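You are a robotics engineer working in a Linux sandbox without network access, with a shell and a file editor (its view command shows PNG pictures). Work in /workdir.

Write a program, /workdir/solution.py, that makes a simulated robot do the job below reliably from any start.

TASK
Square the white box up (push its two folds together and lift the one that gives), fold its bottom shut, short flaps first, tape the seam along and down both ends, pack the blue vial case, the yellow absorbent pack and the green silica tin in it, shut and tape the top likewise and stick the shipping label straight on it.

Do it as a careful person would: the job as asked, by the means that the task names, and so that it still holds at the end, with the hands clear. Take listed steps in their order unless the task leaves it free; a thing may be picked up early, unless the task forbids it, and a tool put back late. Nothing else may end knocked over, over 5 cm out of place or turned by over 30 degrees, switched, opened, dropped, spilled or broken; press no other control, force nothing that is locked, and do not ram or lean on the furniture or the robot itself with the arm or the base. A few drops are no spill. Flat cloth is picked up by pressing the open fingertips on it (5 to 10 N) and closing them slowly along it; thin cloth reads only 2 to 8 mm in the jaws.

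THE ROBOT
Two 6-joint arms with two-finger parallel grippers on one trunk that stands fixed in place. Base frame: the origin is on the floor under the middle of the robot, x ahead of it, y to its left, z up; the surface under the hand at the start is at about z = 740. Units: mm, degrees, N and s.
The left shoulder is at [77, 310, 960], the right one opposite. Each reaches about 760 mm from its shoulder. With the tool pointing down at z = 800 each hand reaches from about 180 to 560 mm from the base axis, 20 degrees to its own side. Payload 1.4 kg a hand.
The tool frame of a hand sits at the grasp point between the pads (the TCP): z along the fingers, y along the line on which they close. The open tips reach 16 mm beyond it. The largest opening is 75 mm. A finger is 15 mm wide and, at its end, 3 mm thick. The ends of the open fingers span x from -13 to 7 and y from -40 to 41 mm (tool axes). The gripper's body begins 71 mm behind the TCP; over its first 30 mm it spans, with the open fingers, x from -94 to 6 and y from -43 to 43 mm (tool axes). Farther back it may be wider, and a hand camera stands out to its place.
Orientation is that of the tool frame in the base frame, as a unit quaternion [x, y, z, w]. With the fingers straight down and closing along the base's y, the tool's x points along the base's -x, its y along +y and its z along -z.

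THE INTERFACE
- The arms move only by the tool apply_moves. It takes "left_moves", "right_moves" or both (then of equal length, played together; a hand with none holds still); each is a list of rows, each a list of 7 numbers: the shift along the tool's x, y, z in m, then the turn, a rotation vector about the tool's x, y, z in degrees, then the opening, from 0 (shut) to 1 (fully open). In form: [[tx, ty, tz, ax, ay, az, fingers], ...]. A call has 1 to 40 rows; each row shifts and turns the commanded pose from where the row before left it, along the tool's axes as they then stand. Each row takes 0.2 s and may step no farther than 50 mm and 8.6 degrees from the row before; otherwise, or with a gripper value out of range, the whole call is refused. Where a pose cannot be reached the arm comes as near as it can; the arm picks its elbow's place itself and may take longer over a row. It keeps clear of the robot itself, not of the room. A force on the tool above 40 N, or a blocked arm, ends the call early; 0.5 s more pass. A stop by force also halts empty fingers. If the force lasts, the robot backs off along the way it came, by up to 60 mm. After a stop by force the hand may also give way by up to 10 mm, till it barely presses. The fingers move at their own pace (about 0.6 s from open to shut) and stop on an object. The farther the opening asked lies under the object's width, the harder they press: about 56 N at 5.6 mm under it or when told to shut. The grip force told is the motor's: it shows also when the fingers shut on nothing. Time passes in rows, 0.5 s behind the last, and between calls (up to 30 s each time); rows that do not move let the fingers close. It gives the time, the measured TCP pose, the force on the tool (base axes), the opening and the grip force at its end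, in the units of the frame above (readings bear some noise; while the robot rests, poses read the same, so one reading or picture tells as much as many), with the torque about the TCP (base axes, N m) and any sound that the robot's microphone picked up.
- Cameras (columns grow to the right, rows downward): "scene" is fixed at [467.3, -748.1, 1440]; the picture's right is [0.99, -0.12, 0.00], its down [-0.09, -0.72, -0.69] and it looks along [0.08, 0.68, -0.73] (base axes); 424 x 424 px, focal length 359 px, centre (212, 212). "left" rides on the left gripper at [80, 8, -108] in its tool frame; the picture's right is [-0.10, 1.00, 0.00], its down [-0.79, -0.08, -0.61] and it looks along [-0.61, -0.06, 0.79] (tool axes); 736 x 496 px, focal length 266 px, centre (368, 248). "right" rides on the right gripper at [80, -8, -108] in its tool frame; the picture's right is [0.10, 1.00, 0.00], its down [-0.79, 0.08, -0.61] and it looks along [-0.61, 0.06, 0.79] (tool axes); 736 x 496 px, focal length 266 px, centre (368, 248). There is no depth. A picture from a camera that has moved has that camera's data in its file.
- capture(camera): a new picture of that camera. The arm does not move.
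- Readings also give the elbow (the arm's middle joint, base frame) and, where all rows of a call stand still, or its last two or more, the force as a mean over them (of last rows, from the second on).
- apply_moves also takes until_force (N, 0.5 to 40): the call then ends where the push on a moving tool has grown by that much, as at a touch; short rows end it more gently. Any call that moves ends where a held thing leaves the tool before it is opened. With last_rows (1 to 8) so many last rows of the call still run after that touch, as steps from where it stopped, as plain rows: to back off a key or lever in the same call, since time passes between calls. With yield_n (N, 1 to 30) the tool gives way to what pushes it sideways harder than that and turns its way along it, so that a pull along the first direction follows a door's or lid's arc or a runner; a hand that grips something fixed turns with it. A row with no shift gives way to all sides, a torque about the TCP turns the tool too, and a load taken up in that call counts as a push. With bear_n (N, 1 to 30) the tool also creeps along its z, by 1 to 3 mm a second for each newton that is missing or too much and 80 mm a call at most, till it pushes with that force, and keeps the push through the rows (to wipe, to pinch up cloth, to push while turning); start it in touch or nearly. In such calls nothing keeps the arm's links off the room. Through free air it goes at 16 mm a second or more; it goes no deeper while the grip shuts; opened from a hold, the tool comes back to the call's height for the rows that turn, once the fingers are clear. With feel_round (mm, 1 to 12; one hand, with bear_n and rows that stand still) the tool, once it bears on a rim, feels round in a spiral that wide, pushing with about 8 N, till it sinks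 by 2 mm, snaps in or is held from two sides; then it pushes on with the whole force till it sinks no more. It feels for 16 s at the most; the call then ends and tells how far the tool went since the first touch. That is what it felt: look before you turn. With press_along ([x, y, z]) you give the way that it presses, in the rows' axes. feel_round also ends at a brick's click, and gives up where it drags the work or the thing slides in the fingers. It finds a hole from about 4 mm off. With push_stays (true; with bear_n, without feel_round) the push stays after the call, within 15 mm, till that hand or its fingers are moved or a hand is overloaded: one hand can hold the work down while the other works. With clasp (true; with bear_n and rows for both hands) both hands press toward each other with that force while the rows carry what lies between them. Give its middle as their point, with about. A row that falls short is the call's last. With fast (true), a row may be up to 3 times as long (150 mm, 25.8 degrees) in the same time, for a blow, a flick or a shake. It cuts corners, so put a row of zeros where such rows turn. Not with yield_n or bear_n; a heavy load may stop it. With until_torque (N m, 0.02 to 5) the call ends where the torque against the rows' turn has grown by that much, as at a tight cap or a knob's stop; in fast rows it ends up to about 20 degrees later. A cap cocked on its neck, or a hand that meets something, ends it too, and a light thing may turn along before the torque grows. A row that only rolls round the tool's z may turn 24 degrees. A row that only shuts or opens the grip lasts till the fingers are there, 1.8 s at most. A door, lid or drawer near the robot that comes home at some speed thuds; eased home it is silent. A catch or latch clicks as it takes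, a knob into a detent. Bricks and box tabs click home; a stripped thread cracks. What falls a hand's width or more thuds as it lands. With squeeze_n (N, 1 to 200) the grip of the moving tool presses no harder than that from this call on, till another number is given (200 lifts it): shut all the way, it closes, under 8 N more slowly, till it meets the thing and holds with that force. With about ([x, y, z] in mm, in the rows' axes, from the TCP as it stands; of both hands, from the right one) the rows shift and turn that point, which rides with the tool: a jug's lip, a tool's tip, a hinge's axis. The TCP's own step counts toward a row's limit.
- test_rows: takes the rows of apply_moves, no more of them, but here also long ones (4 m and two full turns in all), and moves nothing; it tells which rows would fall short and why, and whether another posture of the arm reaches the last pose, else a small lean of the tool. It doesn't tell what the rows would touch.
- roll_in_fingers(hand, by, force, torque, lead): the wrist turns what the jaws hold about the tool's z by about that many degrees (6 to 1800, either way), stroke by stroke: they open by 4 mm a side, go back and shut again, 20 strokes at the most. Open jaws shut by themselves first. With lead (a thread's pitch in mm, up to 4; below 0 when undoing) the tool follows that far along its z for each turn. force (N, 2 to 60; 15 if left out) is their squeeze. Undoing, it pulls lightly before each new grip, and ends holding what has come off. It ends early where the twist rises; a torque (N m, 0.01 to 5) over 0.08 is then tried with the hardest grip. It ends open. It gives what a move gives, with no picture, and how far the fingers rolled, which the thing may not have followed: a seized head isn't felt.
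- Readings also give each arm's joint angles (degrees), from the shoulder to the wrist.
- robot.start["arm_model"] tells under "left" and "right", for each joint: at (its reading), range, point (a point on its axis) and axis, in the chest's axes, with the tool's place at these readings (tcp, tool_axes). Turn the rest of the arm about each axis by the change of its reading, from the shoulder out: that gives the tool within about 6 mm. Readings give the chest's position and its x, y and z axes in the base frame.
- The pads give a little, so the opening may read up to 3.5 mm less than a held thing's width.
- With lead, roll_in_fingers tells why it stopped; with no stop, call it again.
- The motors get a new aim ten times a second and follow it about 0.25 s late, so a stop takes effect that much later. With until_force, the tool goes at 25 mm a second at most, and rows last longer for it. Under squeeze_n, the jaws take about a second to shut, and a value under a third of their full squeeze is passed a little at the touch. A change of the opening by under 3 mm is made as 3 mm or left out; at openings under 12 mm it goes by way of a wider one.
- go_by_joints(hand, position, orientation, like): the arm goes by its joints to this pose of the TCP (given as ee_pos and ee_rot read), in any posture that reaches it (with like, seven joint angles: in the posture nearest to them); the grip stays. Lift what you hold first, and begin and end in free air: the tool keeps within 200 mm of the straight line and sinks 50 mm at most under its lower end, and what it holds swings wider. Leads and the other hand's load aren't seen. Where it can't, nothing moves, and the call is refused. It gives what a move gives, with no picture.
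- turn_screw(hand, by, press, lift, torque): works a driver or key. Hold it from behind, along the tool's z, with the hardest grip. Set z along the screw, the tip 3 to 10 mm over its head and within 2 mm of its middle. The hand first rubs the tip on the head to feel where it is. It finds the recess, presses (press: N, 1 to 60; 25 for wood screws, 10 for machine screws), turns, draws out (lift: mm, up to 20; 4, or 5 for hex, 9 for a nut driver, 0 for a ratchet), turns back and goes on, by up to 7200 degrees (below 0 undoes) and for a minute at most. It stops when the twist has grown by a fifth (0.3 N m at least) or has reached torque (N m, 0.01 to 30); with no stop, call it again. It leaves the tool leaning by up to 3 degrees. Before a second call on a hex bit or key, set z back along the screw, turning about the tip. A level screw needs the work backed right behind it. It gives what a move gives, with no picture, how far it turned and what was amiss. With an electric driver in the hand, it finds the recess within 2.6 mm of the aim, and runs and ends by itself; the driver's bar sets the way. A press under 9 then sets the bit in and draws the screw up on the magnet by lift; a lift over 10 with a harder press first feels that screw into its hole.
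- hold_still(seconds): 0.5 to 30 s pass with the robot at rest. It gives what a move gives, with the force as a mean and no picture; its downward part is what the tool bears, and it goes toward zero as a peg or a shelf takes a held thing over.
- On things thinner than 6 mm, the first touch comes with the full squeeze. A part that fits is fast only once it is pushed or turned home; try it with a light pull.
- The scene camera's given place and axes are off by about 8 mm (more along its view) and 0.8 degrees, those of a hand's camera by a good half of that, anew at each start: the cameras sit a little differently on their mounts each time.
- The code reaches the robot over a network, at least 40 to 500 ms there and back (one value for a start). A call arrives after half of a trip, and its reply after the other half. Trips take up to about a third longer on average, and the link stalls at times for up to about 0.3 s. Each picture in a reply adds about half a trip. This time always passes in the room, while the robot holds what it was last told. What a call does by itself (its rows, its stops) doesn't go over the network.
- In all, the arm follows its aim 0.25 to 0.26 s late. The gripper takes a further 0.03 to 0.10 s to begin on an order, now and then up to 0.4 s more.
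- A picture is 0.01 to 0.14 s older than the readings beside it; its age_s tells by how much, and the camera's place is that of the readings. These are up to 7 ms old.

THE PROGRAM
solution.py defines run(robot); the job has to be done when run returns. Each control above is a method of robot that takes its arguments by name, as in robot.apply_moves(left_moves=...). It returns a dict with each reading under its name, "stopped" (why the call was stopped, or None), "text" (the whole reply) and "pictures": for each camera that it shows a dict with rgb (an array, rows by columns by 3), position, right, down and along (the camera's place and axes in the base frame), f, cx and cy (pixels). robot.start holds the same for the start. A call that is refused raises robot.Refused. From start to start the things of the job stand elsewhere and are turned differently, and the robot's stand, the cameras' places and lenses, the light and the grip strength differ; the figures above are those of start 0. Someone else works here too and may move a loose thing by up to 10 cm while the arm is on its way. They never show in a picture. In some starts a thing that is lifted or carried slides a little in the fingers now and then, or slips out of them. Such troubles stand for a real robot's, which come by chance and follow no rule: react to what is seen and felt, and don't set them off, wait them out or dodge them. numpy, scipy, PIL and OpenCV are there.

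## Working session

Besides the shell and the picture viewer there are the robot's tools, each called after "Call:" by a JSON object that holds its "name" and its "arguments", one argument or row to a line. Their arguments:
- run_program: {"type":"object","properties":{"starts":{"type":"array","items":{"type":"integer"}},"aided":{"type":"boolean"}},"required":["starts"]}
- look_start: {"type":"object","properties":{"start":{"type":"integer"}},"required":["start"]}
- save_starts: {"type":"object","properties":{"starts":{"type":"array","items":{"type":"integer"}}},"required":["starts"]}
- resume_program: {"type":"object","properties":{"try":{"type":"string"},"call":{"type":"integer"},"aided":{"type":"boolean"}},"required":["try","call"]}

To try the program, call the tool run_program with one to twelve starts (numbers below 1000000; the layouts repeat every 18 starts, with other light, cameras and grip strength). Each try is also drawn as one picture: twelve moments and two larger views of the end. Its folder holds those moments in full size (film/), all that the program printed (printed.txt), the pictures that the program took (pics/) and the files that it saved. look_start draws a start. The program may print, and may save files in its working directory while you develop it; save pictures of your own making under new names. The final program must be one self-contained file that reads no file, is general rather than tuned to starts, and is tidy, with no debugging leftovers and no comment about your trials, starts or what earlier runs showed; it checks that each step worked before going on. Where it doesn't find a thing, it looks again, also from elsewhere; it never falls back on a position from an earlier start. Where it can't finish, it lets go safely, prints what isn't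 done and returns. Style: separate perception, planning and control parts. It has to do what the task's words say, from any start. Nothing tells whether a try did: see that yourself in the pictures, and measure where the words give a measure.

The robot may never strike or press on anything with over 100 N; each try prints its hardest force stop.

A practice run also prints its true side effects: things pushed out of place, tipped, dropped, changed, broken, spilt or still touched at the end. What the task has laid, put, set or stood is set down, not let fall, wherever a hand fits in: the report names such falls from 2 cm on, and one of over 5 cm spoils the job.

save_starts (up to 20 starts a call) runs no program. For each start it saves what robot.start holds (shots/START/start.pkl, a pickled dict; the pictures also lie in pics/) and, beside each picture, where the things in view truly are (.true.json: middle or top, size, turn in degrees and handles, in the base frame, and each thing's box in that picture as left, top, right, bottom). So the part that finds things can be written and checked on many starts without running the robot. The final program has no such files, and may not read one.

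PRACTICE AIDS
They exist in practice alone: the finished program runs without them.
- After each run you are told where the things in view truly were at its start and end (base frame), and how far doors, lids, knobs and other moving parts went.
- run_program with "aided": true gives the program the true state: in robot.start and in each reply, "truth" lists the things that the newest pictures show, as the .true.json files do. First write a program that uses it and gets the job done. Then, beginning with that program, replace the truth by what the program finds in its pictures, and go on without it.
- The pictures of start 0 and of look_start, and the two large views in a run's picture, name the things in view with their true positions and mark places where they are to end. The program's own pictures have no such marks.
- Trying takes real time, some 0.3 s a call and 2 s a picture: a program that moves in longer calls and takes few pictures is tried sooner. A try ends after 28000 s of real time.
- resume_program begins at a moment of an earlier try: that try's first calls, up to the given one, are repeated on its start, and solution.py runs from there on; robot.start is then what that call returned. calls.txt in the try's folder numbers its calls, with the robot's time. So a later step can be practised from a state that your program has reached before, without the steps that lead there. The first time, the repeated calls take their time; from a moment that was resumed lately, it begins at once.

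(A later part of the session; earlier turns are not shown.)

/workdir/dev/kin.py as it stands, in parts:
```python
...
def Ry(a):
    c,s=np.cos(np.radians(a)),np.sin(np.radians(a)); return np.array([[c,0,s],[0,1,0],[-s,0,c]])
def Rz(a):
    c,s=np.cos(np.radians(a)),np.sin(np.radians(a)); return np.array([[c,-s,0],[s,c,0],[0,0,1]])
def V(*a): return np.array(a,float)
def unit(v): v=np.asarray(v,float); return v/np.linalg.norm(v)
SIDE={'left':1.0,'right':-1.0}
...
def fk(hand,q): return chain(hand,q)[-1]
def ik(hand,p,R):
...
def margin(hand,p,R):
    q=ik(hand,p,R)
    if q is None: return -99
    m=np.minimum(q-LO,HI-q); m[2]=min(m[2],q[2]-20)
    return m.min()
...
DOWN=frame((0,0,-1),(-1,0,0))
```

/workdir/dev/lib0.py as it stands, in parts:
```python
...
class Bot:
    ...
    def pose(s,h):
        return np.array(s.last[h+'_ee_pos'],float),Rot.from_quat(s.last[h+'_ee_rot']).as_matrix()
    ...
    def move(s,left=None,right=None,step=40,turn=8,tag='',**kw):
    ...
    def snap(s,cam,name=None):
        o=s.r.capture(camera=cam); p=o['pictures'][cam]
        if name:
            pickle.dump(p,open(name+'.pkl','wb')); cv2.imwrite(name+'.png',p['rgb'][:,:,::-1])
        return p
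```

```bash
cd /workdir; find runs/003_start4 -type f | head -80; head -50 runs/003_start4/printed.txt; cat runs/003_start4/calls.txt | cut -c1-200
```

```text
runs/003_start4/card2.pkl
runs/003_start4/label1.pkl
runs/003_start4/film/10_16s.png
runs/003_start4/film/07_16s.png
runs/003_start4/film/01_0s.png
runs/003_start4/film/03_6s.png
runs/003_start4/film/06_12s.png
runs/003_start4/film/02_6s.png
runs/003_start4/film/09_16s.png
runs/003_start4/film/04_6s.png
runs/003_start4/film/08_16s.png
runs/003_start4/film/11_16s.png
runs/003_start4/film/00_0s.png
runs/003_start4/film/05_12s.png
runs/003_start4/calls.txt
runs/003_start4/solution.py
runs/003_start4/card3.pkl
runs/003_start4/gun2.png
runs/003_start4/gun2.pkl
runs/003_start4/label1.png
runs/003_start4/card2.png
runs/003_start4/scene1.png
runs/003_start4/scene1.pkl
runs/003_start4/printed.txt
runs/003_start4/card1.png
runs/003_start4/card3.png
runs/003_start4/card1.pkl
runs/003_start4/pics/014_right.json
runs/003_start4/pics/016_right.json
runs/003_start4/pics/019_scene.json
runs/003_start4/pics/011_right.json
runs/003_start4/pics/000_scene.png
runs/003_start4/pics/007_right.json
runs/003_start4/pics/000_left.json
runs/003_start4/pics/000_left.png
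runs/003_start4/pics/000_scene.json
runs/003_start4/pics/011_right.png
runs/003_start4/pics/018_left.png
runs/003_start4/pics/016_right.png
runs/003_start4/pics/009_right.json
runs/003_start4/pics/000_right.png
runs/003_start4/pics/009_right.png
runs/003_start4/pics/018_left.json
runs/003_start4/pics/014_right.png
runs/003_start4/pics/007_right.png
runs/003_start4/pics/000_right.json
runs/003_start4/pics/019_scene.png
runs/003_start4/gun1.pkl
runs/003_start4/gun1.png
runs/003_start4/film.png
a t=1.6 stop=None
   l p=[380.9 211.2 955.7] dp=[ 0.  -0.1  0. ] dR=[-0.  -0.1 -0. ] F=[-0.4 -0.5  0.1] w=75.0 q=[-13.8  22.8  82.5  74.4  -0.3 -13.5]
   r p=[ 399.6 -200.2  999.7] dp=[-0.4 -0.2 -0.3] dR=[-0.6  0.3 -0.6] F=[1.6 1.1 0.6] w=75.0 q=[ 16.2   0.4 101.9  48.2  -1.3  -3.1]
clock: 1.6
left_ee_pos: [380.9, 211.2, 955.7]
left_ee_rot: [0.003, 1.0, 0.002, 0.003]
left_force: [-0.4, -0.5, 0.1]
left_ft_torque: [-0.04, -0.02, 0.01]
left_grip_width: 75.0
left_gripper_force: 0.1
left_joint angles: [13.8, 22.8, 0.0, 82.5, 74.4, 90.3, 13.5]
left_elbow: [179.0, 271.0, 1203.2]
right_ee_pos: [399.6, -200.2, 999.7]
right_ee_rot: [-0.164, 0.953, 0.039, 0.252]
right_force: [1.6, 1.1, 0.6]
right_ft_torque: [-0.02, 0.07, -0.09]
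right_grip_width: 75.0
right_gripper_force: 0.1
right_joint angles: [16.2, 0.4, 0.0, 101.9, 48.2, 88.7, -3.1]
right_elbow: [81.0, -294.1, 1224.0]
right joints allow a turn about the tool's z of: [120.0, -120.0]
chest position: [-0.1, 0.1, 959.9]
chest axes: [[1.0, 0.0, 0.0], [0.0, 1.0, 0.0], [0.0, 0.0, 1.0]]
['stopped', 'text', 'clock', 'left_ee_pos', 'left_ee_rot', 'left_force', 'left_ft_torque', 'left_grip_width', 'left_gripper_force', 'left_joint angles', 'left_elbow', 'right_ee_pos', 'right_ee_rot', 'right_force', 'right_ft_torque', 'right_grip_width', 'right_gripper_force', 'right_joint angles', 'right_elbow', "right joints allow a turn about the tool's z of", 'chest position', 'chest axes', 'pictures'] []
zero t=2.5 stop=None
   l p=[380.9 211.2 955.7] dp=[ 0.  -0.1  0. ] dR=[-0.  -0.1 -0. ] F=[-1.6  0.3  0.5] w=75.0 q=[-13.8  22.8  82.5  74.4  -0.3 -13.5]
   r p=[ 399.6 -200.2  999.6] dp=[-0.4 -0.2 -0.4] dR=[-0.5  0.4 -0.6] F=[1.8 0.6 1.8] w=75.0 q=[ 16.1   0.4 101.9  48.2  -1.3  -3. ]
zero t=3.4 stop=None
   l p=[380.9 211.2 955.7] dp=[ 0.  -0.1  0. ] dR=[-0.  -0.1 -0. ] F=[-0.8  0.8 -0.5] w=75.0 q=[-13.8  22.8  82.5  74.4  -0.3 -13.5]
   r p=[ 399.6 -200.2  999.6] dp=[-0.4 -0.2 -0.4] dR=[-0.5  0.4 -0.6] F=[2.1 1.7 1.4] w=75.0 q=[ 16.1   0.4 101.9  48.2  -1.3  -3. ]
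zero t=4.2 stop=None
   l p=[380.9 211.2 955.7] dp=[ 0.  -0.1  0. ] dR=[-0.  -0.1 -0. ] F=[-0.3  0.4  0. ] w=75.0 q=[-13.8  22.8  82.5  74.4  -0.3 -13.5]
   r p=[ 399.5 -200.2  999.6] dp=[-0.5 -0.2 -0.4] dR=[-0.5  0.4 -0.6] F=[1.7 1.1 1.4] w=75.0 q=[ 16.1   0.4 101.9  48.2  -1.3  -3. ]
card t=6.1 stop=None
   l p=[380.9 211.3 955.7] dp=[0. 0. 0.] dR=[-0.  -0.1 -0. ] F=[-0.5 -0.1  0. ] w=75.0 q=[-13.8  22.8  82.5  74.4  -0.3 -13.5]
   r p=[ 558.3  -99.3 1099.7] dp=[-1.7  0.7 -0.3] dR=[-0.1  0.5  0.2] F=[-2.3 -3.  -1.4] w=75.0 q=[26.3 10.9 95.6 -0.4 15.5  4.4]
card t=7.6 stop=None
   l p=[380.9 211.3 955.7] dp=[0. 0. 0.] dR=[-0.  -0.1 -0. ] F=[ 0.   0.  -0.1] w=75.0 q=[-13.8  22.8  82.5  74.4  -0.2 -13.5]
   r p=[ 660.  -100.6 1061.5] dp=[ 0.  -0.6  1.5] dR=[ 0.   0.1 -0.3] F=[-5.  -2.6 -1.4] w=75.0 q=[21.  32.6 74.7 -1.9 11.   3.1]
card t=9.2 stop=None
   l p=[380.9 211.3 955.7] dp=[0. 0. 0.] dR=[-0.  -0.1 -0. ] F=[-0.2  0.6 -0.1] w=75.0 q=[-13.8  22.8  82.5  74.4  -0.2 -13.5]
   r p=[ 661.2 -150.2  962.3] dp=[ 1.2 -0.2  2.3] dR=[-0.4 -0.1  0.4] F=[-3.9 -0.9  0.2] w=75.0 q=[17.7 37.8 80.7 -2.6 15.8  7.1]
gun t=11.6 stop=None
   l p=[380.9 211.2 955.7] dp=[ 0.  -0.1  0. ] dR=[-0.  -0.1 -0. ] F=[-0.4 -0.3 -0.4] w=75.0 q=[-13.9  22.8  82.5  74.4  -0.2 -13.5]
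   r p=[ 621.5 -399.9  902.4] dp=[1.5 0.1 2.4] dR=[ 0.  -0.6 -0.6] F=[-6.   0.6 -0.4] w=75.0 q=[-10.1  47.4  59.7  37.3   0.2   0.4]
gun t=13.1 stop=None
   l p=[380.9 211.3 955.7] dp=[0. 0. 0.] dR=[-0.  -0.1 -0. ] F=[ 0.2 -0.2  0.2] w=75.0 q=[-13.8  22.8  82.5  74.4  -0.2 -13.5]
   r p=[ 698.4 -399.5  862.1] dp=[-1.6  0.5  2.1] dR=[-0.1  0.5  0.3] F=[-7.   1.2  0. ] w=75.0 q=[-8.6 58.2 56.5 15.8  0.9  0.5]
label t=15.5 stop=None
   l p=[619.7 239.1 901.6] dp=[-0.3 -0.9  1.6] dR=[-0.4  0.1  0.1] F=[-6.3  0.1 -0.5] w=75.0 q=[-7.2 37.8 81.1 16.4 -4.8 -5.5]
1 1.6 s apply_moves
2 2.5 s apply_moves
3 3.4 s apply_moves
4 4.2 s apply_moves
5 6.1 s apply_moves
6 6.2 s capture
7 7.6 s apply_moves
8 7.8 s capture
9 9.2 s apply_moves
10 9.4 s capture
11 11.6 s apply_moves
12 11.7 s capture
13 13.1 s apply_moves
14 13.2 s capture
15 15.5 s apply_moves
16 15.7 s capture
17 15.9 s capture
18 16.1 s test_rows
```

View /workdir/runs/003_start4/film.png

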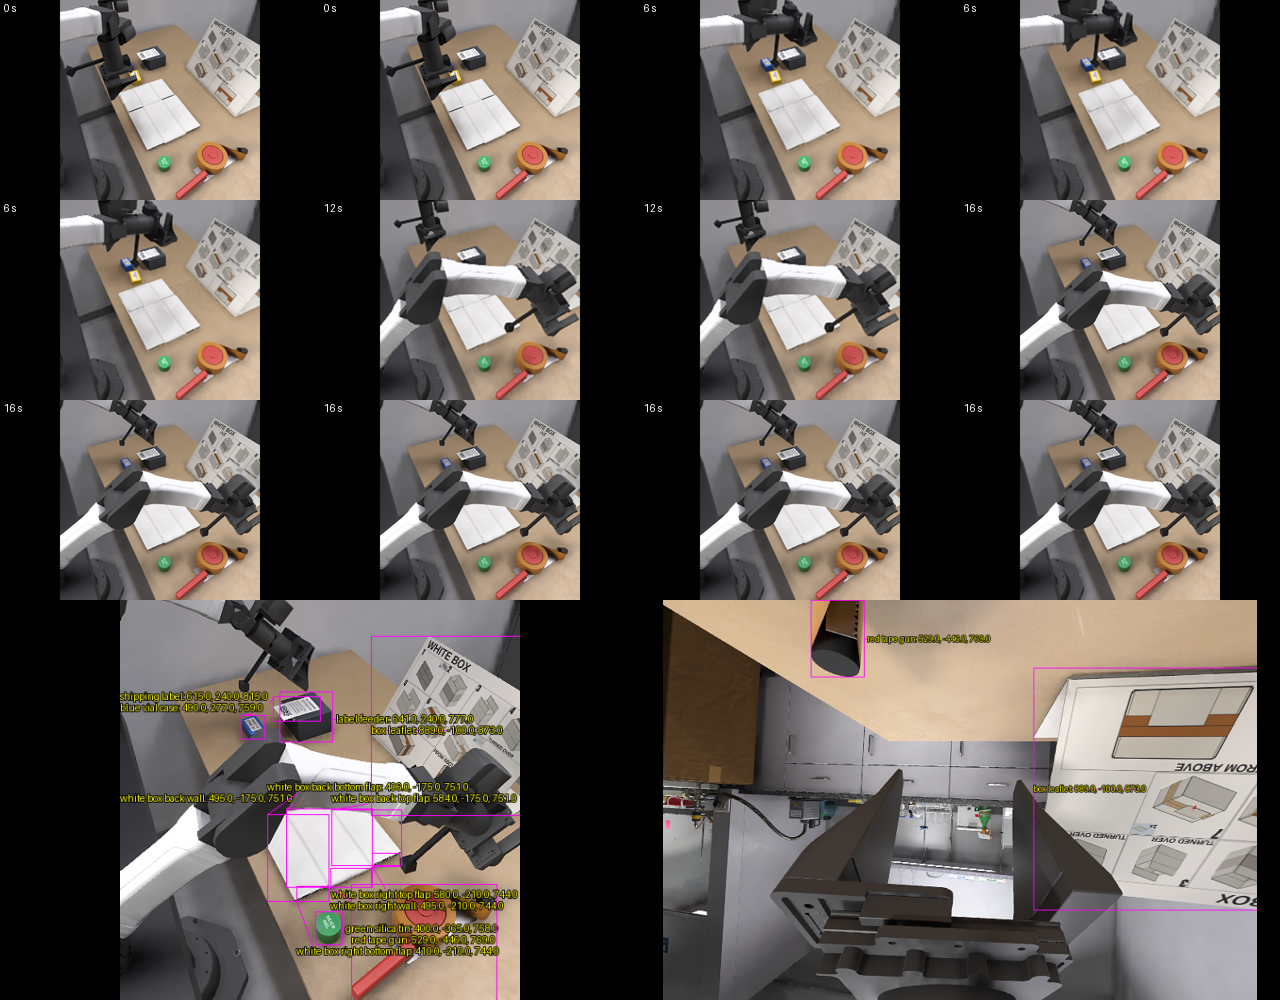

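```bash
cd /workdir; cat > dev/m.py <<'EOF'
import sys, cv2, numpy as np
# montage: m.py out cols scale [r] files...
out,cols,scale=sys.argv[1],int(sys.argv[2]),float(sys.argv[3]); fs=sys.argv[4:]
flip=fs[0]=='r'
if flip: fs=fs[1:]
ims=[]
for f in fs:
    im=cv2.imread(f)
    if flip and im.shape[1]!=im.shape[0]: im=im[::-1,::-1].copy()
    im=cv2.resize(im,None,fx=scale,fy=scale,interpolation=cv2.INTER_AREA if scale<1 else cv2.INTER_CUBIC)
    cv2.putText(im,f.split('/')[-1][:-4],(4,14),cv2.FONT_HERSHEY_SIMPLEX,0.5,(0,255,255),1)
    ims.append(im)
h=max(i.shape[0] for i in ims); w=max(i.shape[1] for i in ims)
rows=(len(ims)+cols-1)//cols
M=np.zeros((rows*h,cols*w,3),np.uint8)
for k,i in enumerate(ims): M[k//cols*h:k//cols*h+i.shape[0],k%cols*w:k%cols*w+i.shape[1]]=i
cv2.imwrite('/workdir/v/'+out+'.png',M)
EOF
R=runs/003_start4; python3 dev/m.py a 2 1 r $R/card1.png $R/card2.png $R/card3.png $R/gun1.png $R/gun2.png $R/label1.png
```

```text
(no output)
```

View /workdir/v/a.png

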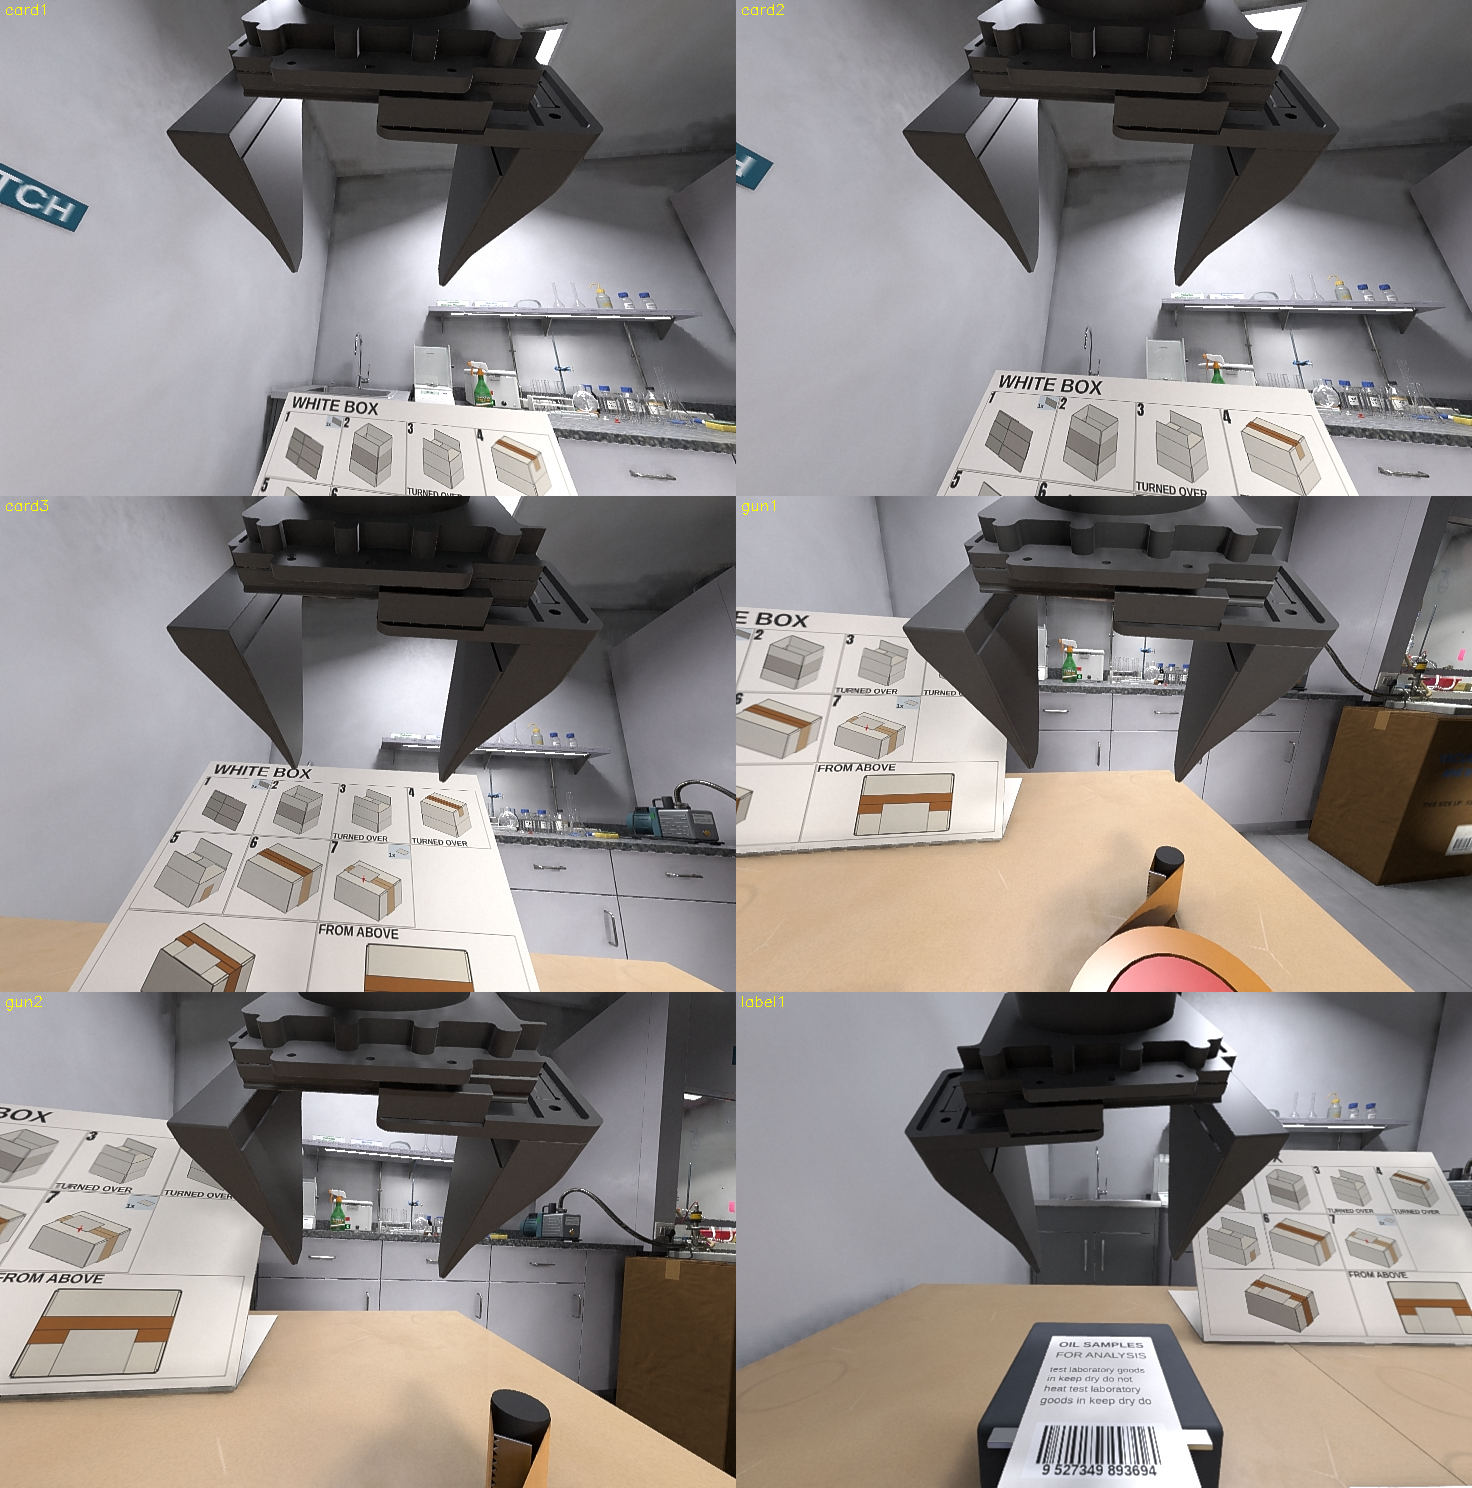

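```bash
cd /workdir/dev && cat > e1.py <<'EOF'
def campose(hand,cam,R):
    return np.asarray(cam,float)-R@V(80,8*SIDE[hand],-108),R,1
def run(robot):
    b=Bot(robot)
    b.show=lambda t:None
    def look(hand,cam,yaw,tilt,name,roll=0):
        R=Rz(yaw)@Ry(-tilt)@DOWN@Rz(roll)
        w=campose(hand,cam,R); m=margin(hand,w[0],R)
        print(name,w[0],round(m,1))
        if m<0: return
        b.move(**{hand:w}); b.snap(hand,name)
    look('right',(600,-130,980),10,40,'c1')
    look('right',(690,-150,900),10,40,'c2')
    look('right',(680,-60,900),20,40,'c3')
    look('right',(500,-400,1050),-10,5,'g1')
    look('right',(560,-440,980),-10,25,'g2')
    look('right',(450,-440,1000),-10,0,'g3')
    look('right',(500,-300,980),-60,20,'g4')
    look('right',(560,-290,900),-60,35,'g5')
    look('right',(480,-500,1000),40,10,'g6')
    look('right',(480,-560,900),50,30,'g7')
    look('right',(340,-450,960),-10,0,'g8')
    look('right',(280,-480,850),-10,20,'g9')
    look('left',(480,240,1000),0,10,'l1')
    look('left',(500,400,1000),-30,10,'l2')
    look('left',(500,420,870),-45,30,'l3')
EOF
cat kin.py lib0.py e1.py > ../solution.py
```

```text
(no output)
```

Call:
{"name": "run_program", "arguments": {
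  "starts": [4]
}}

```text
start 4: the program ran to its end; ended at 15 s after 12 calls; force stops 0; side effects: none; picture: runs/004_start4/film.png
truly, at the start (base frame, mm): white box middle [495.0, -25.0, 742.0], turned -90.0 degrees; blue vial case middle [490.0, 277.0, 759.0], turned 91.0 degrees; white box inside top [450.0, -25.0, 818.0], turned -90.0 degrees; yellow absorbent pack middle [490.0, 149.0, 755.0], turned -100.0 degrees; green silica tin middle [400.0, -365.0, 758.0], turned -90.0 degrees; shipping label middle [615.0, 240.0, 815.0], turned -90.0 degrees; white box back bottom flap middle [406.0, -175.0, 751.0], turned to 0.0 degrees (shut 90.0, open 0.0); white box right bottom flap middle [410.0, -210.0, 744.0], turned to -0.0 degrees (shut 90.0, open 0.0); white box front bottom flap middle [406.0, -25.0, 742.0], turned to 0.0 degrees (shut 90.0, open 0.0); white box left bottom flap middle [410.0, 10.0, 748.0], turned to 0.0 degrees (shut 90.0, open 0.0); white box back wall middle [495.0, -175.0, 751.0], turned to 178.0 degrees (shut 90.0, open 0.0); white box left wall middle [495.0, 10.0, 748.0], turned to 2.0 degrees (shut 90.0, open 0.0); white box right wall middle [495.0, -210.0, 744.0], turned to 2.0 degrees (shut 90.0, open 0.0); label feeder middle [641.0, 240.0, 777.0], turned -90.0 degrees; white box left top flap middle [580.0, 10.0, 748.0], turned to 0.0 degrees (shut 90.0, open 0.0); white box back top flap middle [584.0, -175.0, 751.0], turned to 0.0 degrees (shut 90.0, open 0.0)
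truly, at the end (base frame, mm): white box middle [495.0, -25.0, 742.0], turned -90.0 degrees; blue vial case middle [490.0, 277.0, 759.0], turned 91.0 degrees; white box inside top [450.0, -25.0, 818.0], turned -90.0 degrees; yellow absorbent pack middle [490.0, 149.0, 755.0], turned -100.0 degrees; green silica tin middle [400.0, -365.0, 758.0], turned -90.0 degrees; shipping label middle [615.0, 240.0, 815.0], turned -90.0 degrees; label feeder middle [641.0, 240.0, 777.0], turned -90.0 degrees; red tape gun middle [529.0, -446.0, 769.0], turned 10.0 degrees; white box right bottom flap middle [410.0, -210.0, 744.0], turned to -0.0 degrees (shut 90.0, open 0.0); white box right wall middle [495.0, -210.0, 744.0], turned to 2.0 degrees (shut 90.0, open 0.0); white box back bottom flap middle [406.0, -175.0, 751.0], turned to 0.0 degrees (shut 90.0, open 0.0); white box left top flap middle [580.0, 10.0, 748.0], turned to 0.0 degrees (shut 90.0, open 0.0); white box back wall middle [495.0, -175.0, 751.0], turned to 178.0 degrees (shut 90.0, open 0.0); white box left wall middle [495.0, 10.0, 748.0], turned to 2.0 degrees (shut 90.0, open 0.0); white box right top flap middle [580.0, -210.0, 744.0], turned to -0.0 degrees (shut 90.0, open 0.0); white box front top flap middle [584.0, -25.0, 742.0], turned to 0.0 degrees (shut 90.0, open 0.0)
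truly, parts that move: white box back bottom flap turns from 90 (shut) to 0 (open) degrees: 0 at the start, 0 to 0 on the way, 0 at the end; white box right bottom flap turns from 90 (shut) to 0 (open) degrees: -0 at the start, -0 to -0 on the way, -0 at the end; white box front bottom flap turns from 90 (shut) to 0 (open) degrees: 0 at the start, 0 to 0 on the way, 0 at the end; white box left bottom flap turns from 90 (shut) to 0 (open) degrees: 0 at the start, 0 to 0 on the way, 0 at the end; white box back wall turns from 90 (shut) to 0 (open) degrees: 178 at the start, 178 to 178 on the way, 178 at the end; white box left wall turns from 90 (shut) to 0 (open) degrees: 2 at the start, 2 to 2 on the way, 2 at the end; white box right wall turns from 90 (shut) to 0 (open) degrees: 2 at the start, 2 to 2 on the way, 2 at the end; white box left top flap turns from 90 (shut) to 0 (open) degrees: 0 at the start, 0 to 0 on the way, 0 at the end
c1 [727.3 -99.4 948.7] -99
c2 [ 817.3 -119.4  868.7] -99
c3 [800.1  -7.8 868.7] -99
g1 [ 589.1 -407.6  949.4] -99
g2 [ 677.7 -452.6  915.9] -99
g3 [ 530.2 -446.   892. ] -99
g4 [ 563.  -393.1  905.9] 16.3
g5 [ 630.7 -396.4  857.4] 9.1
g6 [ 549.6 -431.2  907.5] -99
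g7 [ 553.1 -460.4  846.5] 26.3
g8 [ 420.2 -456.   852. ] 27.3
g9 [ 391.8 -491.6  775.9] 60.6
l1 [577.5 232.  907.5] -99
l2 [580.5 344.3 907.5] -99
l3 [581.5 327.2 816.5] 48.0
```

```bash
cd /workdir; R=runs/004_start4; python3 dev/m.py a 2 1 r $R/g4.png $R/g5.png $R/g7.png $R/g8.png $R/g9.png $R/l3.png
```

```text
(no output)
```

View /workdir/v/a.png

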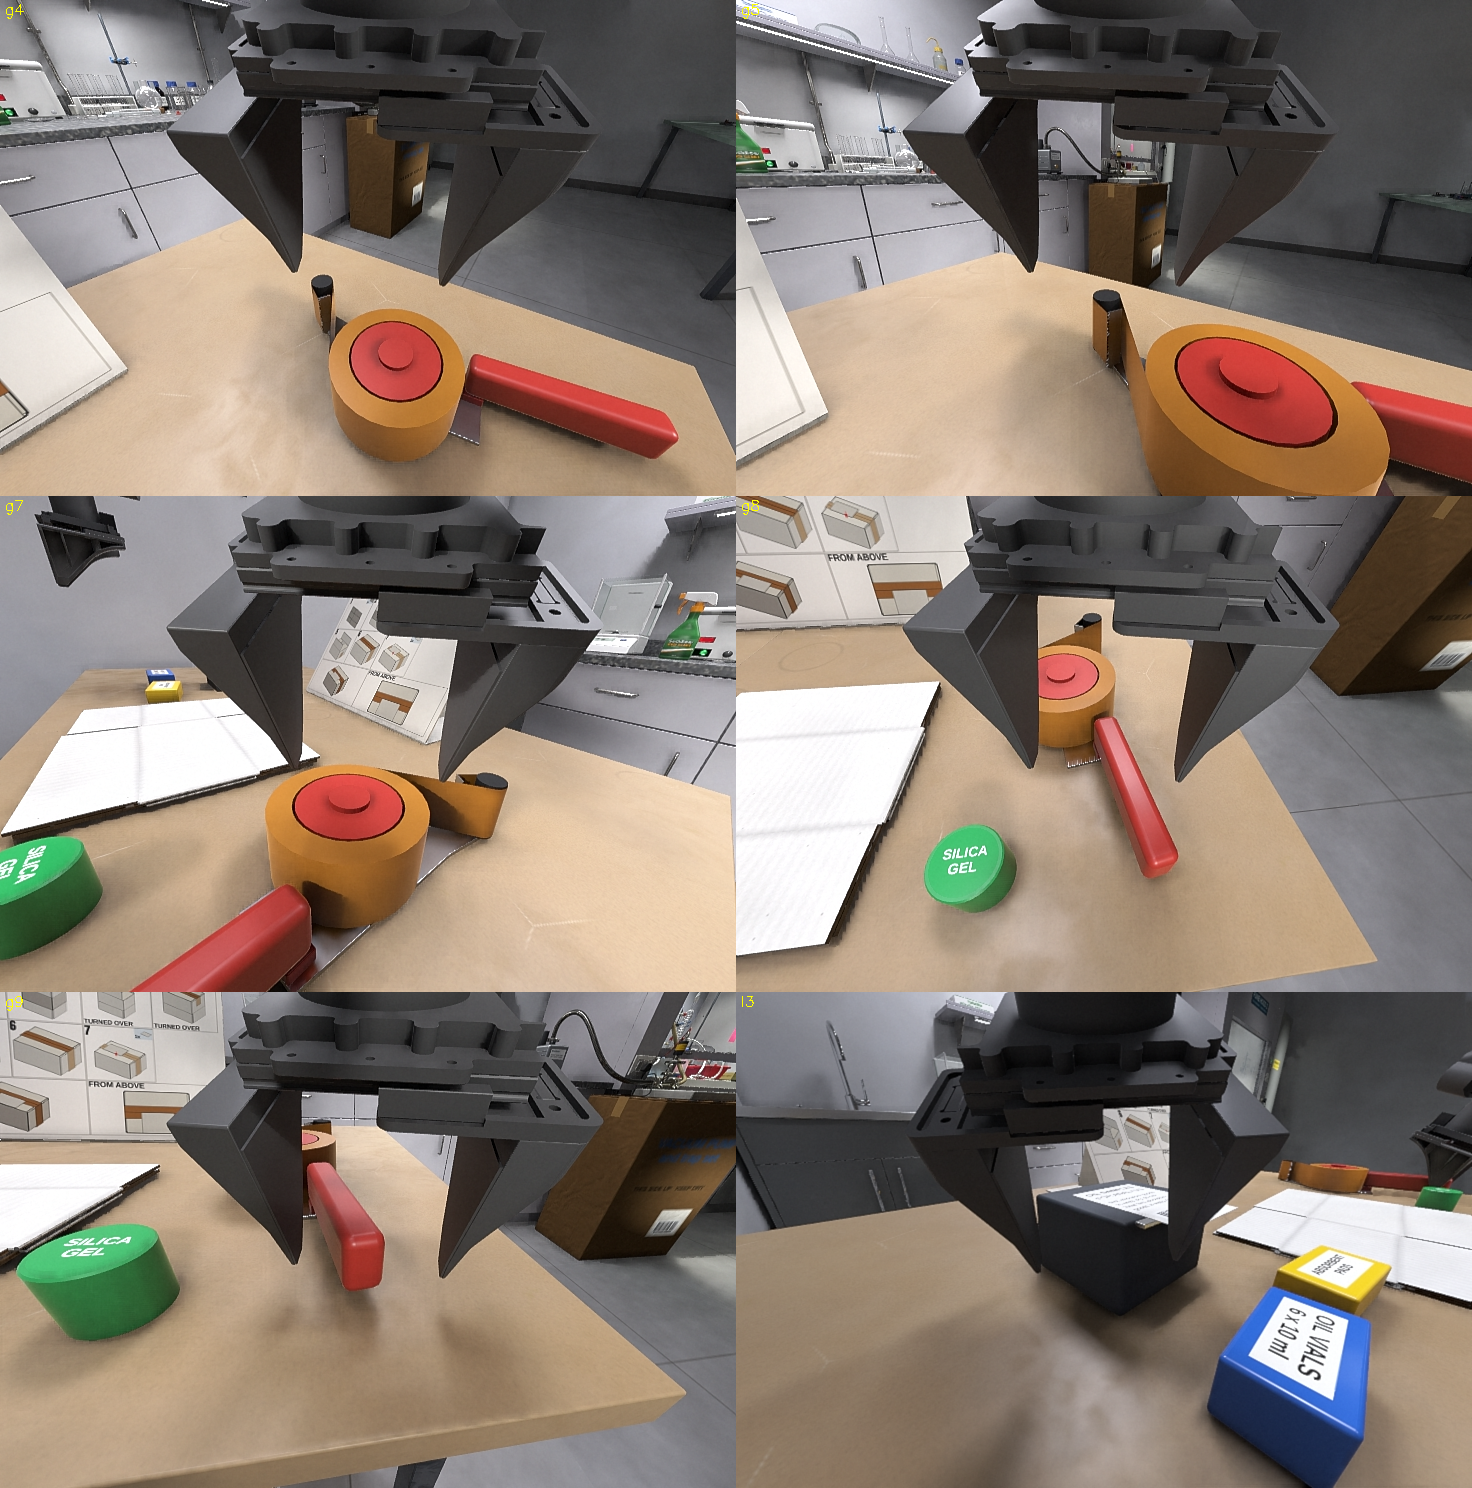

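```bash
cd /workdir/dev && cat > camerr.py <<'EOF'
import json, pickle, numpy as np
from kin import *
from scipy.optimize import least_squares
np.set_printoptions(precision=1,suppress=True,linewidth=200)
def corners(t):
    c=np.array(t['centre']); s=np.array(t['size'])/2
    return np.array([c+Rz(t['yaw'])@(s*[i,j,k]) for i in(-1,1) for j in(-1,1) for k in(-1,1)])
def campose(p):
    M=np.column_stack([p['right'],p['down'],p['along']]); return np.array(p['position'],float),Rot.from_matrix(M).as_matrix()
def proj(P,c,R,p):
    X=(P-c)@R; return X[:,:2]/X[:,2:]*p['f']+[p['cx'],p['cy']]
if __name__=='__main__':
  for i in [0,4,6,12]:
    for cam in ['scene','right','left']:
        p=json.load(open(f'../shots/{i}/pics/000_{cam}.json')); c,R=campose(p)
        for t in json.load(open(f'../shots/{i}/pics/000_{cam}.true.json'))['things']:
            if 'box' in t and 'size' in t:
                u=proj(corners(t),c,R,p); print(i,cam,t['name'],t['box'],np.r_[u.min(0),u.max(0)]-t['box'])
EOF
python3 camerr.py
```

```text
0 scene blue vial case [177, 145, 207, 173] [1.5 0.5 2.8 2.4]
0 scene yellow absorbent pack [159, 120, 188, 139] [-0.4  0.9  2.   2.4]
0 scene green silica tin [165, 290, 189, 319] [-1.1 -1.1  4.5  4.9]
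0 scene shipping label [209, 117, 250, 135] [1.8 2.3 2.6 2.2]
0 right blue vial case [506, 251, 579, 304] [  2.3 -16.4   6.2 -11.1]
0 right yellow absorbent pack [618, 233, 715, 295] [  3.7 -24.3  11.1 -17.7]
0 right green silica tin [190, 165, 242, 211] [-17.9   1.2  -1.    7.4]
0 right shipping label [524, 337, 601, 377] [  7.7 -13.2   8.5 -14.4]
0 left white box [76, 231, 144, 271] [-53.6   8.3   0.3  51.5]
0 left blue vial case [160, 259, 218, 308] [-1.5  7.3  2.3 10.7]
0 left yellow absorbent pack [252, 225, 288, 272] [ 1.4  6.6  8.3 18.7]
4 scene blue vial case [149, 130, 157, 149] [-22.2 -11.8  -0.3   2. ]
4 scene yellow absorbent pack [146, 149, 173, 182] [-0.9 -3.5  0.2 -2. ]
4 scene green silica tin [207, 330, 235, 365] [-5.8 -3.6  4.4  6.4]
4 scene shipping label [162, 102, 212, 128] [ 0.8 -1.9  1.1 -3. ]
4 scene label feeder [169, 97, 225, 150] [-1.1 -2.9  1.2  0.3]
4 right blue vial case [575, 238, 661, 277] [-17.6  12.  -22.4  12.9]
4 right yellow absorbent pack [499, 230, 575, 273] [-12.2   9.8 -14.2  12.2]
4 right green silica tin [160, 161, 213, 206] [-12.   -0.3  -0.3   3.4]
4 right shipping label [547, 310, 612, 349] [-27.    9.9 -18.3   9.7]
4 right label feeder [516, 288, 610, 356] [-27.    6.7 -13.2  10.4]
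4 left white box [148, 187, 283, 243] [-28.8   5.3  14.6  21.6]
4 left blue vial case [382, 202, 450, 248] [  8.7 -13.2  13.5  -5.4]
4 left yellow absorbent pack [285, 198, 355, 248] [ 7.8  0.7  9.4 -1.6]
4 left shipping label [359, 289, 415, 340] [15.3 -6.9 16.6 -3.9]
4 left label feeder [344, 271, 427, 349] [ 16.1 -13.2  20.   -2.6]
6 scene blue vial case [180, 112, 213, 150] [-1.8  0.8  5.4  2.5]
6 scene green silica tin [189, 332, 214, 362] [-1.3 -2.8  8.   6.6]
6 scene shipping label [133, 71, 189, 107] [4.8 1.7 4.6 1.3]
6 scene red tape gun [222, 303, 362, 413] [-21.5 -26.6   6.9  22. ]
6 scene label feeder [140, 64, 203, 119] [ 3.  -0.2  5.2 13. ]
6 right yellow absorbent pack [574, 157, 675, 220] [ 6.5 -9.7 17.  -2.6]
6 right green silica tin [161, 121, 222, 173] [-13.   -0.1   0.6   5.4]
6 right shipping label [553, 311, 638, 355] [ 7.5 -0.9 12.2 -0.5]
6 right red tape gun [35, 113, 219, 325] [-58.7  -3.2  25.4   3.6]
6 right label feeder [534, 290, 634, 363] [-13.   -6.3  17.4   0.2]
6 left blue vial case [362, 265, 400, 311] [1.2 4.6 2.1 7.2]
6 left yellow absorbent pack [363, 120, 441, 192] [0.8 4.6 1.7 6.7]
6 left green silica tin [6, 181, 69, 222] [ 0.2  3.4 16.   4.8]
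6 left shipping label [425, 275, 445, 319] [ 2.4  2.4 34.5  6.3]
6 left red tape gun [0, 226, 122, 337] [-96.1 -42.9  40.1   6.2]
6 left label feeder [409, 259, 446, 327] [ 1.  -1.9 45.1  7.7]
12 scene yellow absorbent pack [53, 135, 96, 167] [ 1.  -8.6  2.9 -6.9]
12 scene green silica tin [223, 341, 253, 378] [ -5.3 -12.5   6.2  -1.6]
12 scene shipping label [169, 101, 194, 122] [-26.3  -7.1   3.1   0.4]
12 right blue vial case [555, 214, 647, 265] [-21.4  -2.9 -26.2  -3.9]
12 right yellow absorbent pack [644, 138, 736, 217] [-29.9   3.5 -16.8  -0.9]
12 right green silica tin [111, 124, 174, 172] [-30.4  -9.3 -10.   -2.4]
12 right shipping label [544, 304, 612, 353] [-35.8  -5.8 -25.2  -9.8]
12 left white box [192, 210, 317, 270] [-35.1  -6.5   7.5   0.6]
12 left blue vial case [390, 211, 446, 258] [  6.1 -12.6  24.1 -12.5]
12 left yellow absorbent pack [459, 112, 518, 203] [  5.4 -21.2  10.5 -12.6]
12 left shipping label [393, 306, 449, 351] [  9.4 -13.9   9.6  -8.4]
```

```bash
cd /workdir/dev && cat > cam.py <<'EOF'
def cam_in_tool(hand):
    s=SIDE[hand]
    along=unit(V(-0.61,-0.06*s,0.79)); right=V(-0.10*s,1,0); right=unit(right-along*(right@along))
    return V(80,8*s,-108),np.column_stack([right,np.cross(along,right),along])
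def cam_of(hand,p,R):
    c,M=cam_in_tool(hand); return p+R@c,R@M
def project(P,c,M,f=265.8,cx=368,cy=248):
    X=(np.atleast_2d(P)-c)@M; return X[:,:2]/np.maximum(X[:,2:],1)*f+[cx,cy]
def free_px(u):
    x,y=u[:,0],u[:,1]
    return (x>8)&(x<728)&(y>8)&(y<488)&~((y>205)&(np.abs(x-368)<90+(y-205)*1.1))
EOF
cat > e1.py <<'EOF'
def run(robot):
    b=Bot(robot)
    b.show=lambda t:None
    rng=np.random.default_rng(1)
    pts=np.array([[x,y,750] for x in (369,444,546,621) for y in (85,-65,-285)],float)
    home={'left':V(30,-20,100,70,0,0),'right':V(-30,-20,100,70,0,0)}
    def goq(hand,q):
        q0=ik(hand,*b.cmd[hand]); n=int(np.abs(q-q0).max()/6)+1
        b.move(**{hand:[(*fk(hand,q0+(q-q0)*(i+1)/n),1) for i in range(n)]})
    for h in SIDE: goq(h,home[h])
    log=[]
    for hand in SIDE:
        k=0
        while k<22:
            q=rng.uniform([-50,-20,40,-40,-70,-110],[50,60,140,85,70,110])
            p,R=fk(hand,q); c,M=cam_of(hand,p,R)
            if p[2]<880 or c[2]<880 or p[0]>640 or p[0]<200 or c[0]<200 or -SIDE[hand]*p[1]>120 or c[2]>1250: continue
            if free_px(project(pts,c,M)).mean()<0.9: continue
            q0=ik(hand,*b.cmd[hand])
            if min(min(fk(hand,q0+(q-q0)*t)[0][2],cam_of(hand,*fk(hand,q0+(q-q0)*t))[0][2]) for t in np.linspace(0,1,10))<860: continue
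            goq(hand,q); pic=b.snap(hand)
            log.append((hand,b.last[hand+'_joint angles'],b.pose(hand),q,q0,pic)); k+=1
        goq(hand,home[hand])
    pickle.dump(log,open('calib.pkl','wb'))
    b.move(left=(V(330,130,1020),Rz(-90)@Ry(-65)@DOWN,0))
    for i,(yaw,g) in enumerate([(0,1),(0,0),(90,0),(90,1),(-60,1),(-60,0)]):
        b.move(right=(V(330,-100,930),Rz(yaw)@DOWN,g)); b.move(right=(None,None,g))
        b.snap('left',f'hand{i}'); pickle.dump(b.last['right_joint angles'],open(f'hand{i}q.pkl','wb'))
EOF
cat kin.py cam.py lib0.py e1.py > ../solution.py; python3 -c "
from kin import *
print(ik('left',V(330,130,1020),Rz(-90)@Ry(-65)@DOWN))
for y in (0,90,-60): print(ik('right',V(330,-100,930),Rz(y)@DOWN))"
```

```text
[ -7.98547294  -4.28975883 113.09561446  54.60433817  63.83392297
  71.63712731]
[32.49479994 22.78176392 88.52037688 68.6978592  -0.         32.49479994]
[ 42.10423803  20.92834494  91.10281906  67.968836    -0.
 -47.89576197]
[29.00549922 14.4221501  99.70316692 65.87468298 -0.         89.00549922]
```

Call:
{"name": "run_program", "arguments": {
  "starts": [4]
}}

```text
start 4: the program ran to its end; ended at 190 s after 111 calls; force stops 0; side effects: none; picture: runs/005_start4/film.png
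truly, at the start (base frame, mm): white box middle [495.0, -25.0, 742.0], turned -90.0 degrees; blue vial case middle [490.0, 277.0, 759.0], turned 91.0 degrees; white box inside top [450.0, -25.0, 818.0], turned -90.0 degrees; yellow absorbent pack middle [490.0, 149.0, 755.0], turned -100.0 degrees; green silica tin middle [400.0, -365.0, 758.0], turned -90.0 degrees; shipping label middle [615.0, 240.0, 815.0], turned -90.0 degrees; white box back bottom flap middle [406.0, -175.0, 751.0], turned to 0.0 degrees (shut 90.0, open 0.0); white box right bottom flap middle [410.0, -210.0, 744.0], turned to -0.0 degrees (shut 90.0, open 0.0); white box front bottom flap middle [406.0, -25.0, 742.0], turned to 0.0 degrees (shut 90.0, open 0.0); white box left bottom flap middle [410.0, 10.0, 748.0], turned to 0.0 degrees (shut 90.0, open 0.0); white box back wall middle [495.0, -175.0, 751.0], turned to 178.0 degrees (shut 90.0, open 0.0); white box left wall middle [495.0, 10.0, 748.0], turned to 2.0 degrees (shut 90.0, open 0.0); white box right wall middle [495.0, -210.0, 744.0], turned to 2.0 degrees (shut 90.0, open 0.0); label feeder middle [641.0, 240.0, 777.0], turned -90.0 degrees; white box left top flap middle [580.0, 10.0, 748.0], turned to 0.0 degrees (shut 90.0, open 0.0); white box back top flap middle [584.0, -175.0, 751.0], turned to 0.0 degrees (shut 90.0, open 0.0)
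truly, at the end (base frame, mm): white box middle [495.0, -25.0, 742.0], turned -90.0 degrees; blue vial case middle [490.0, 277.0, 759.0], turned 91.0 degrees; white box inside top [450.0, -25.0, 818.0], turned -90.0 degrees; yellow absorbent pack middle [490.0, 149.0, 755.0], turned -100.0 degrees; green silica tin middle [400.0, -365.0, 758.0], turned -90.0 degrees; shipping label middle [615.0, 240.0, 815.0], turned -90.0 degrees; white box back bottom flap middle [406.0, -175.0, 751.0], turned to 0.0 degrees (shut 90.0, open 0.0); white box front bottom flap middle [406.0, -25.0, 742.0], turned to 0.0 degrees (shut 90.0, open 0.0); white box left bottom flap middle [410.0, 10.0, 748.0], turned to 0.0 degrees (shut 90.0, open 0.0); white box right bottom flap middle [410.0, -210.0, 744.0], turned to -0.0 degrees (shut 90.0, open 0.0); white box back wall middle [495.0, -175.0, 751.0], turned to 178.0 degrees (shut 90.0, open 0.0); white box left wall middle [495.0, 10.0, 748.0], turned to 2.0 degrees (shut 90.0, open 0.0); white box right wall middle [495.0, -210.0, 744.0], turned to 2.0 degrees (shut 90.0, open 0.0); white box back top flap middle [584.0, -175.0, 751.0], turned to 0.0 degrees (shut 90.0, open 0.0); white box front top flap middle [584.0, -25.0, 742.0], turned to 0.0 degrees (shut 90.0, open 0.0); white box left top flap middle [580.0, 10.0, 748.0], turned to 0.0 degrees (shut 90.0, open 0.0)
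truly, parts that move: white box back bottom flap turns from 90 (shut) to 0 (open) degrees: 0 at the start, 0 to 0 on the way, 0 at the end; white box right bottom flap turns from 90 (shut) to 0 (open) degrees: -0 at the start, -0 to -0 on the way, -0 at the end; white box front bottom flap turns from 90 (shut) to 0 (open) degrees: 0 at the start, 0 to 0 on the way, 0 at the end; white box left bottom flap turns from 90 (shut) to 0 (open) degrees: 0 at the start, 0 to 0 on the way, 0 at the end; white box back wall turns from 90 (shut) to 0 (open) degrees: 178 at the start, 178 to 178 on the way, 178 at the end; white box left wall turns from 90 (shut) to 0 (open) degrees: 2 at the start, 2 to 2 on the way, 2 at the end; white box right wall turns from 90 (shut) to 0 (open) degrees: 2 at the start, 2 to 2 on the way, 2 at the end; white box left top flap turns from 90 (shut) to 0 (open) degrees: 0 at the start, 0 to 0 on the way, 0 at the end
```

```bash
cd /workdir; R=runs/005_start4; python3 dev/m.py a 2 1 $R/hand[0-5].png
```

```text
(no output)
```

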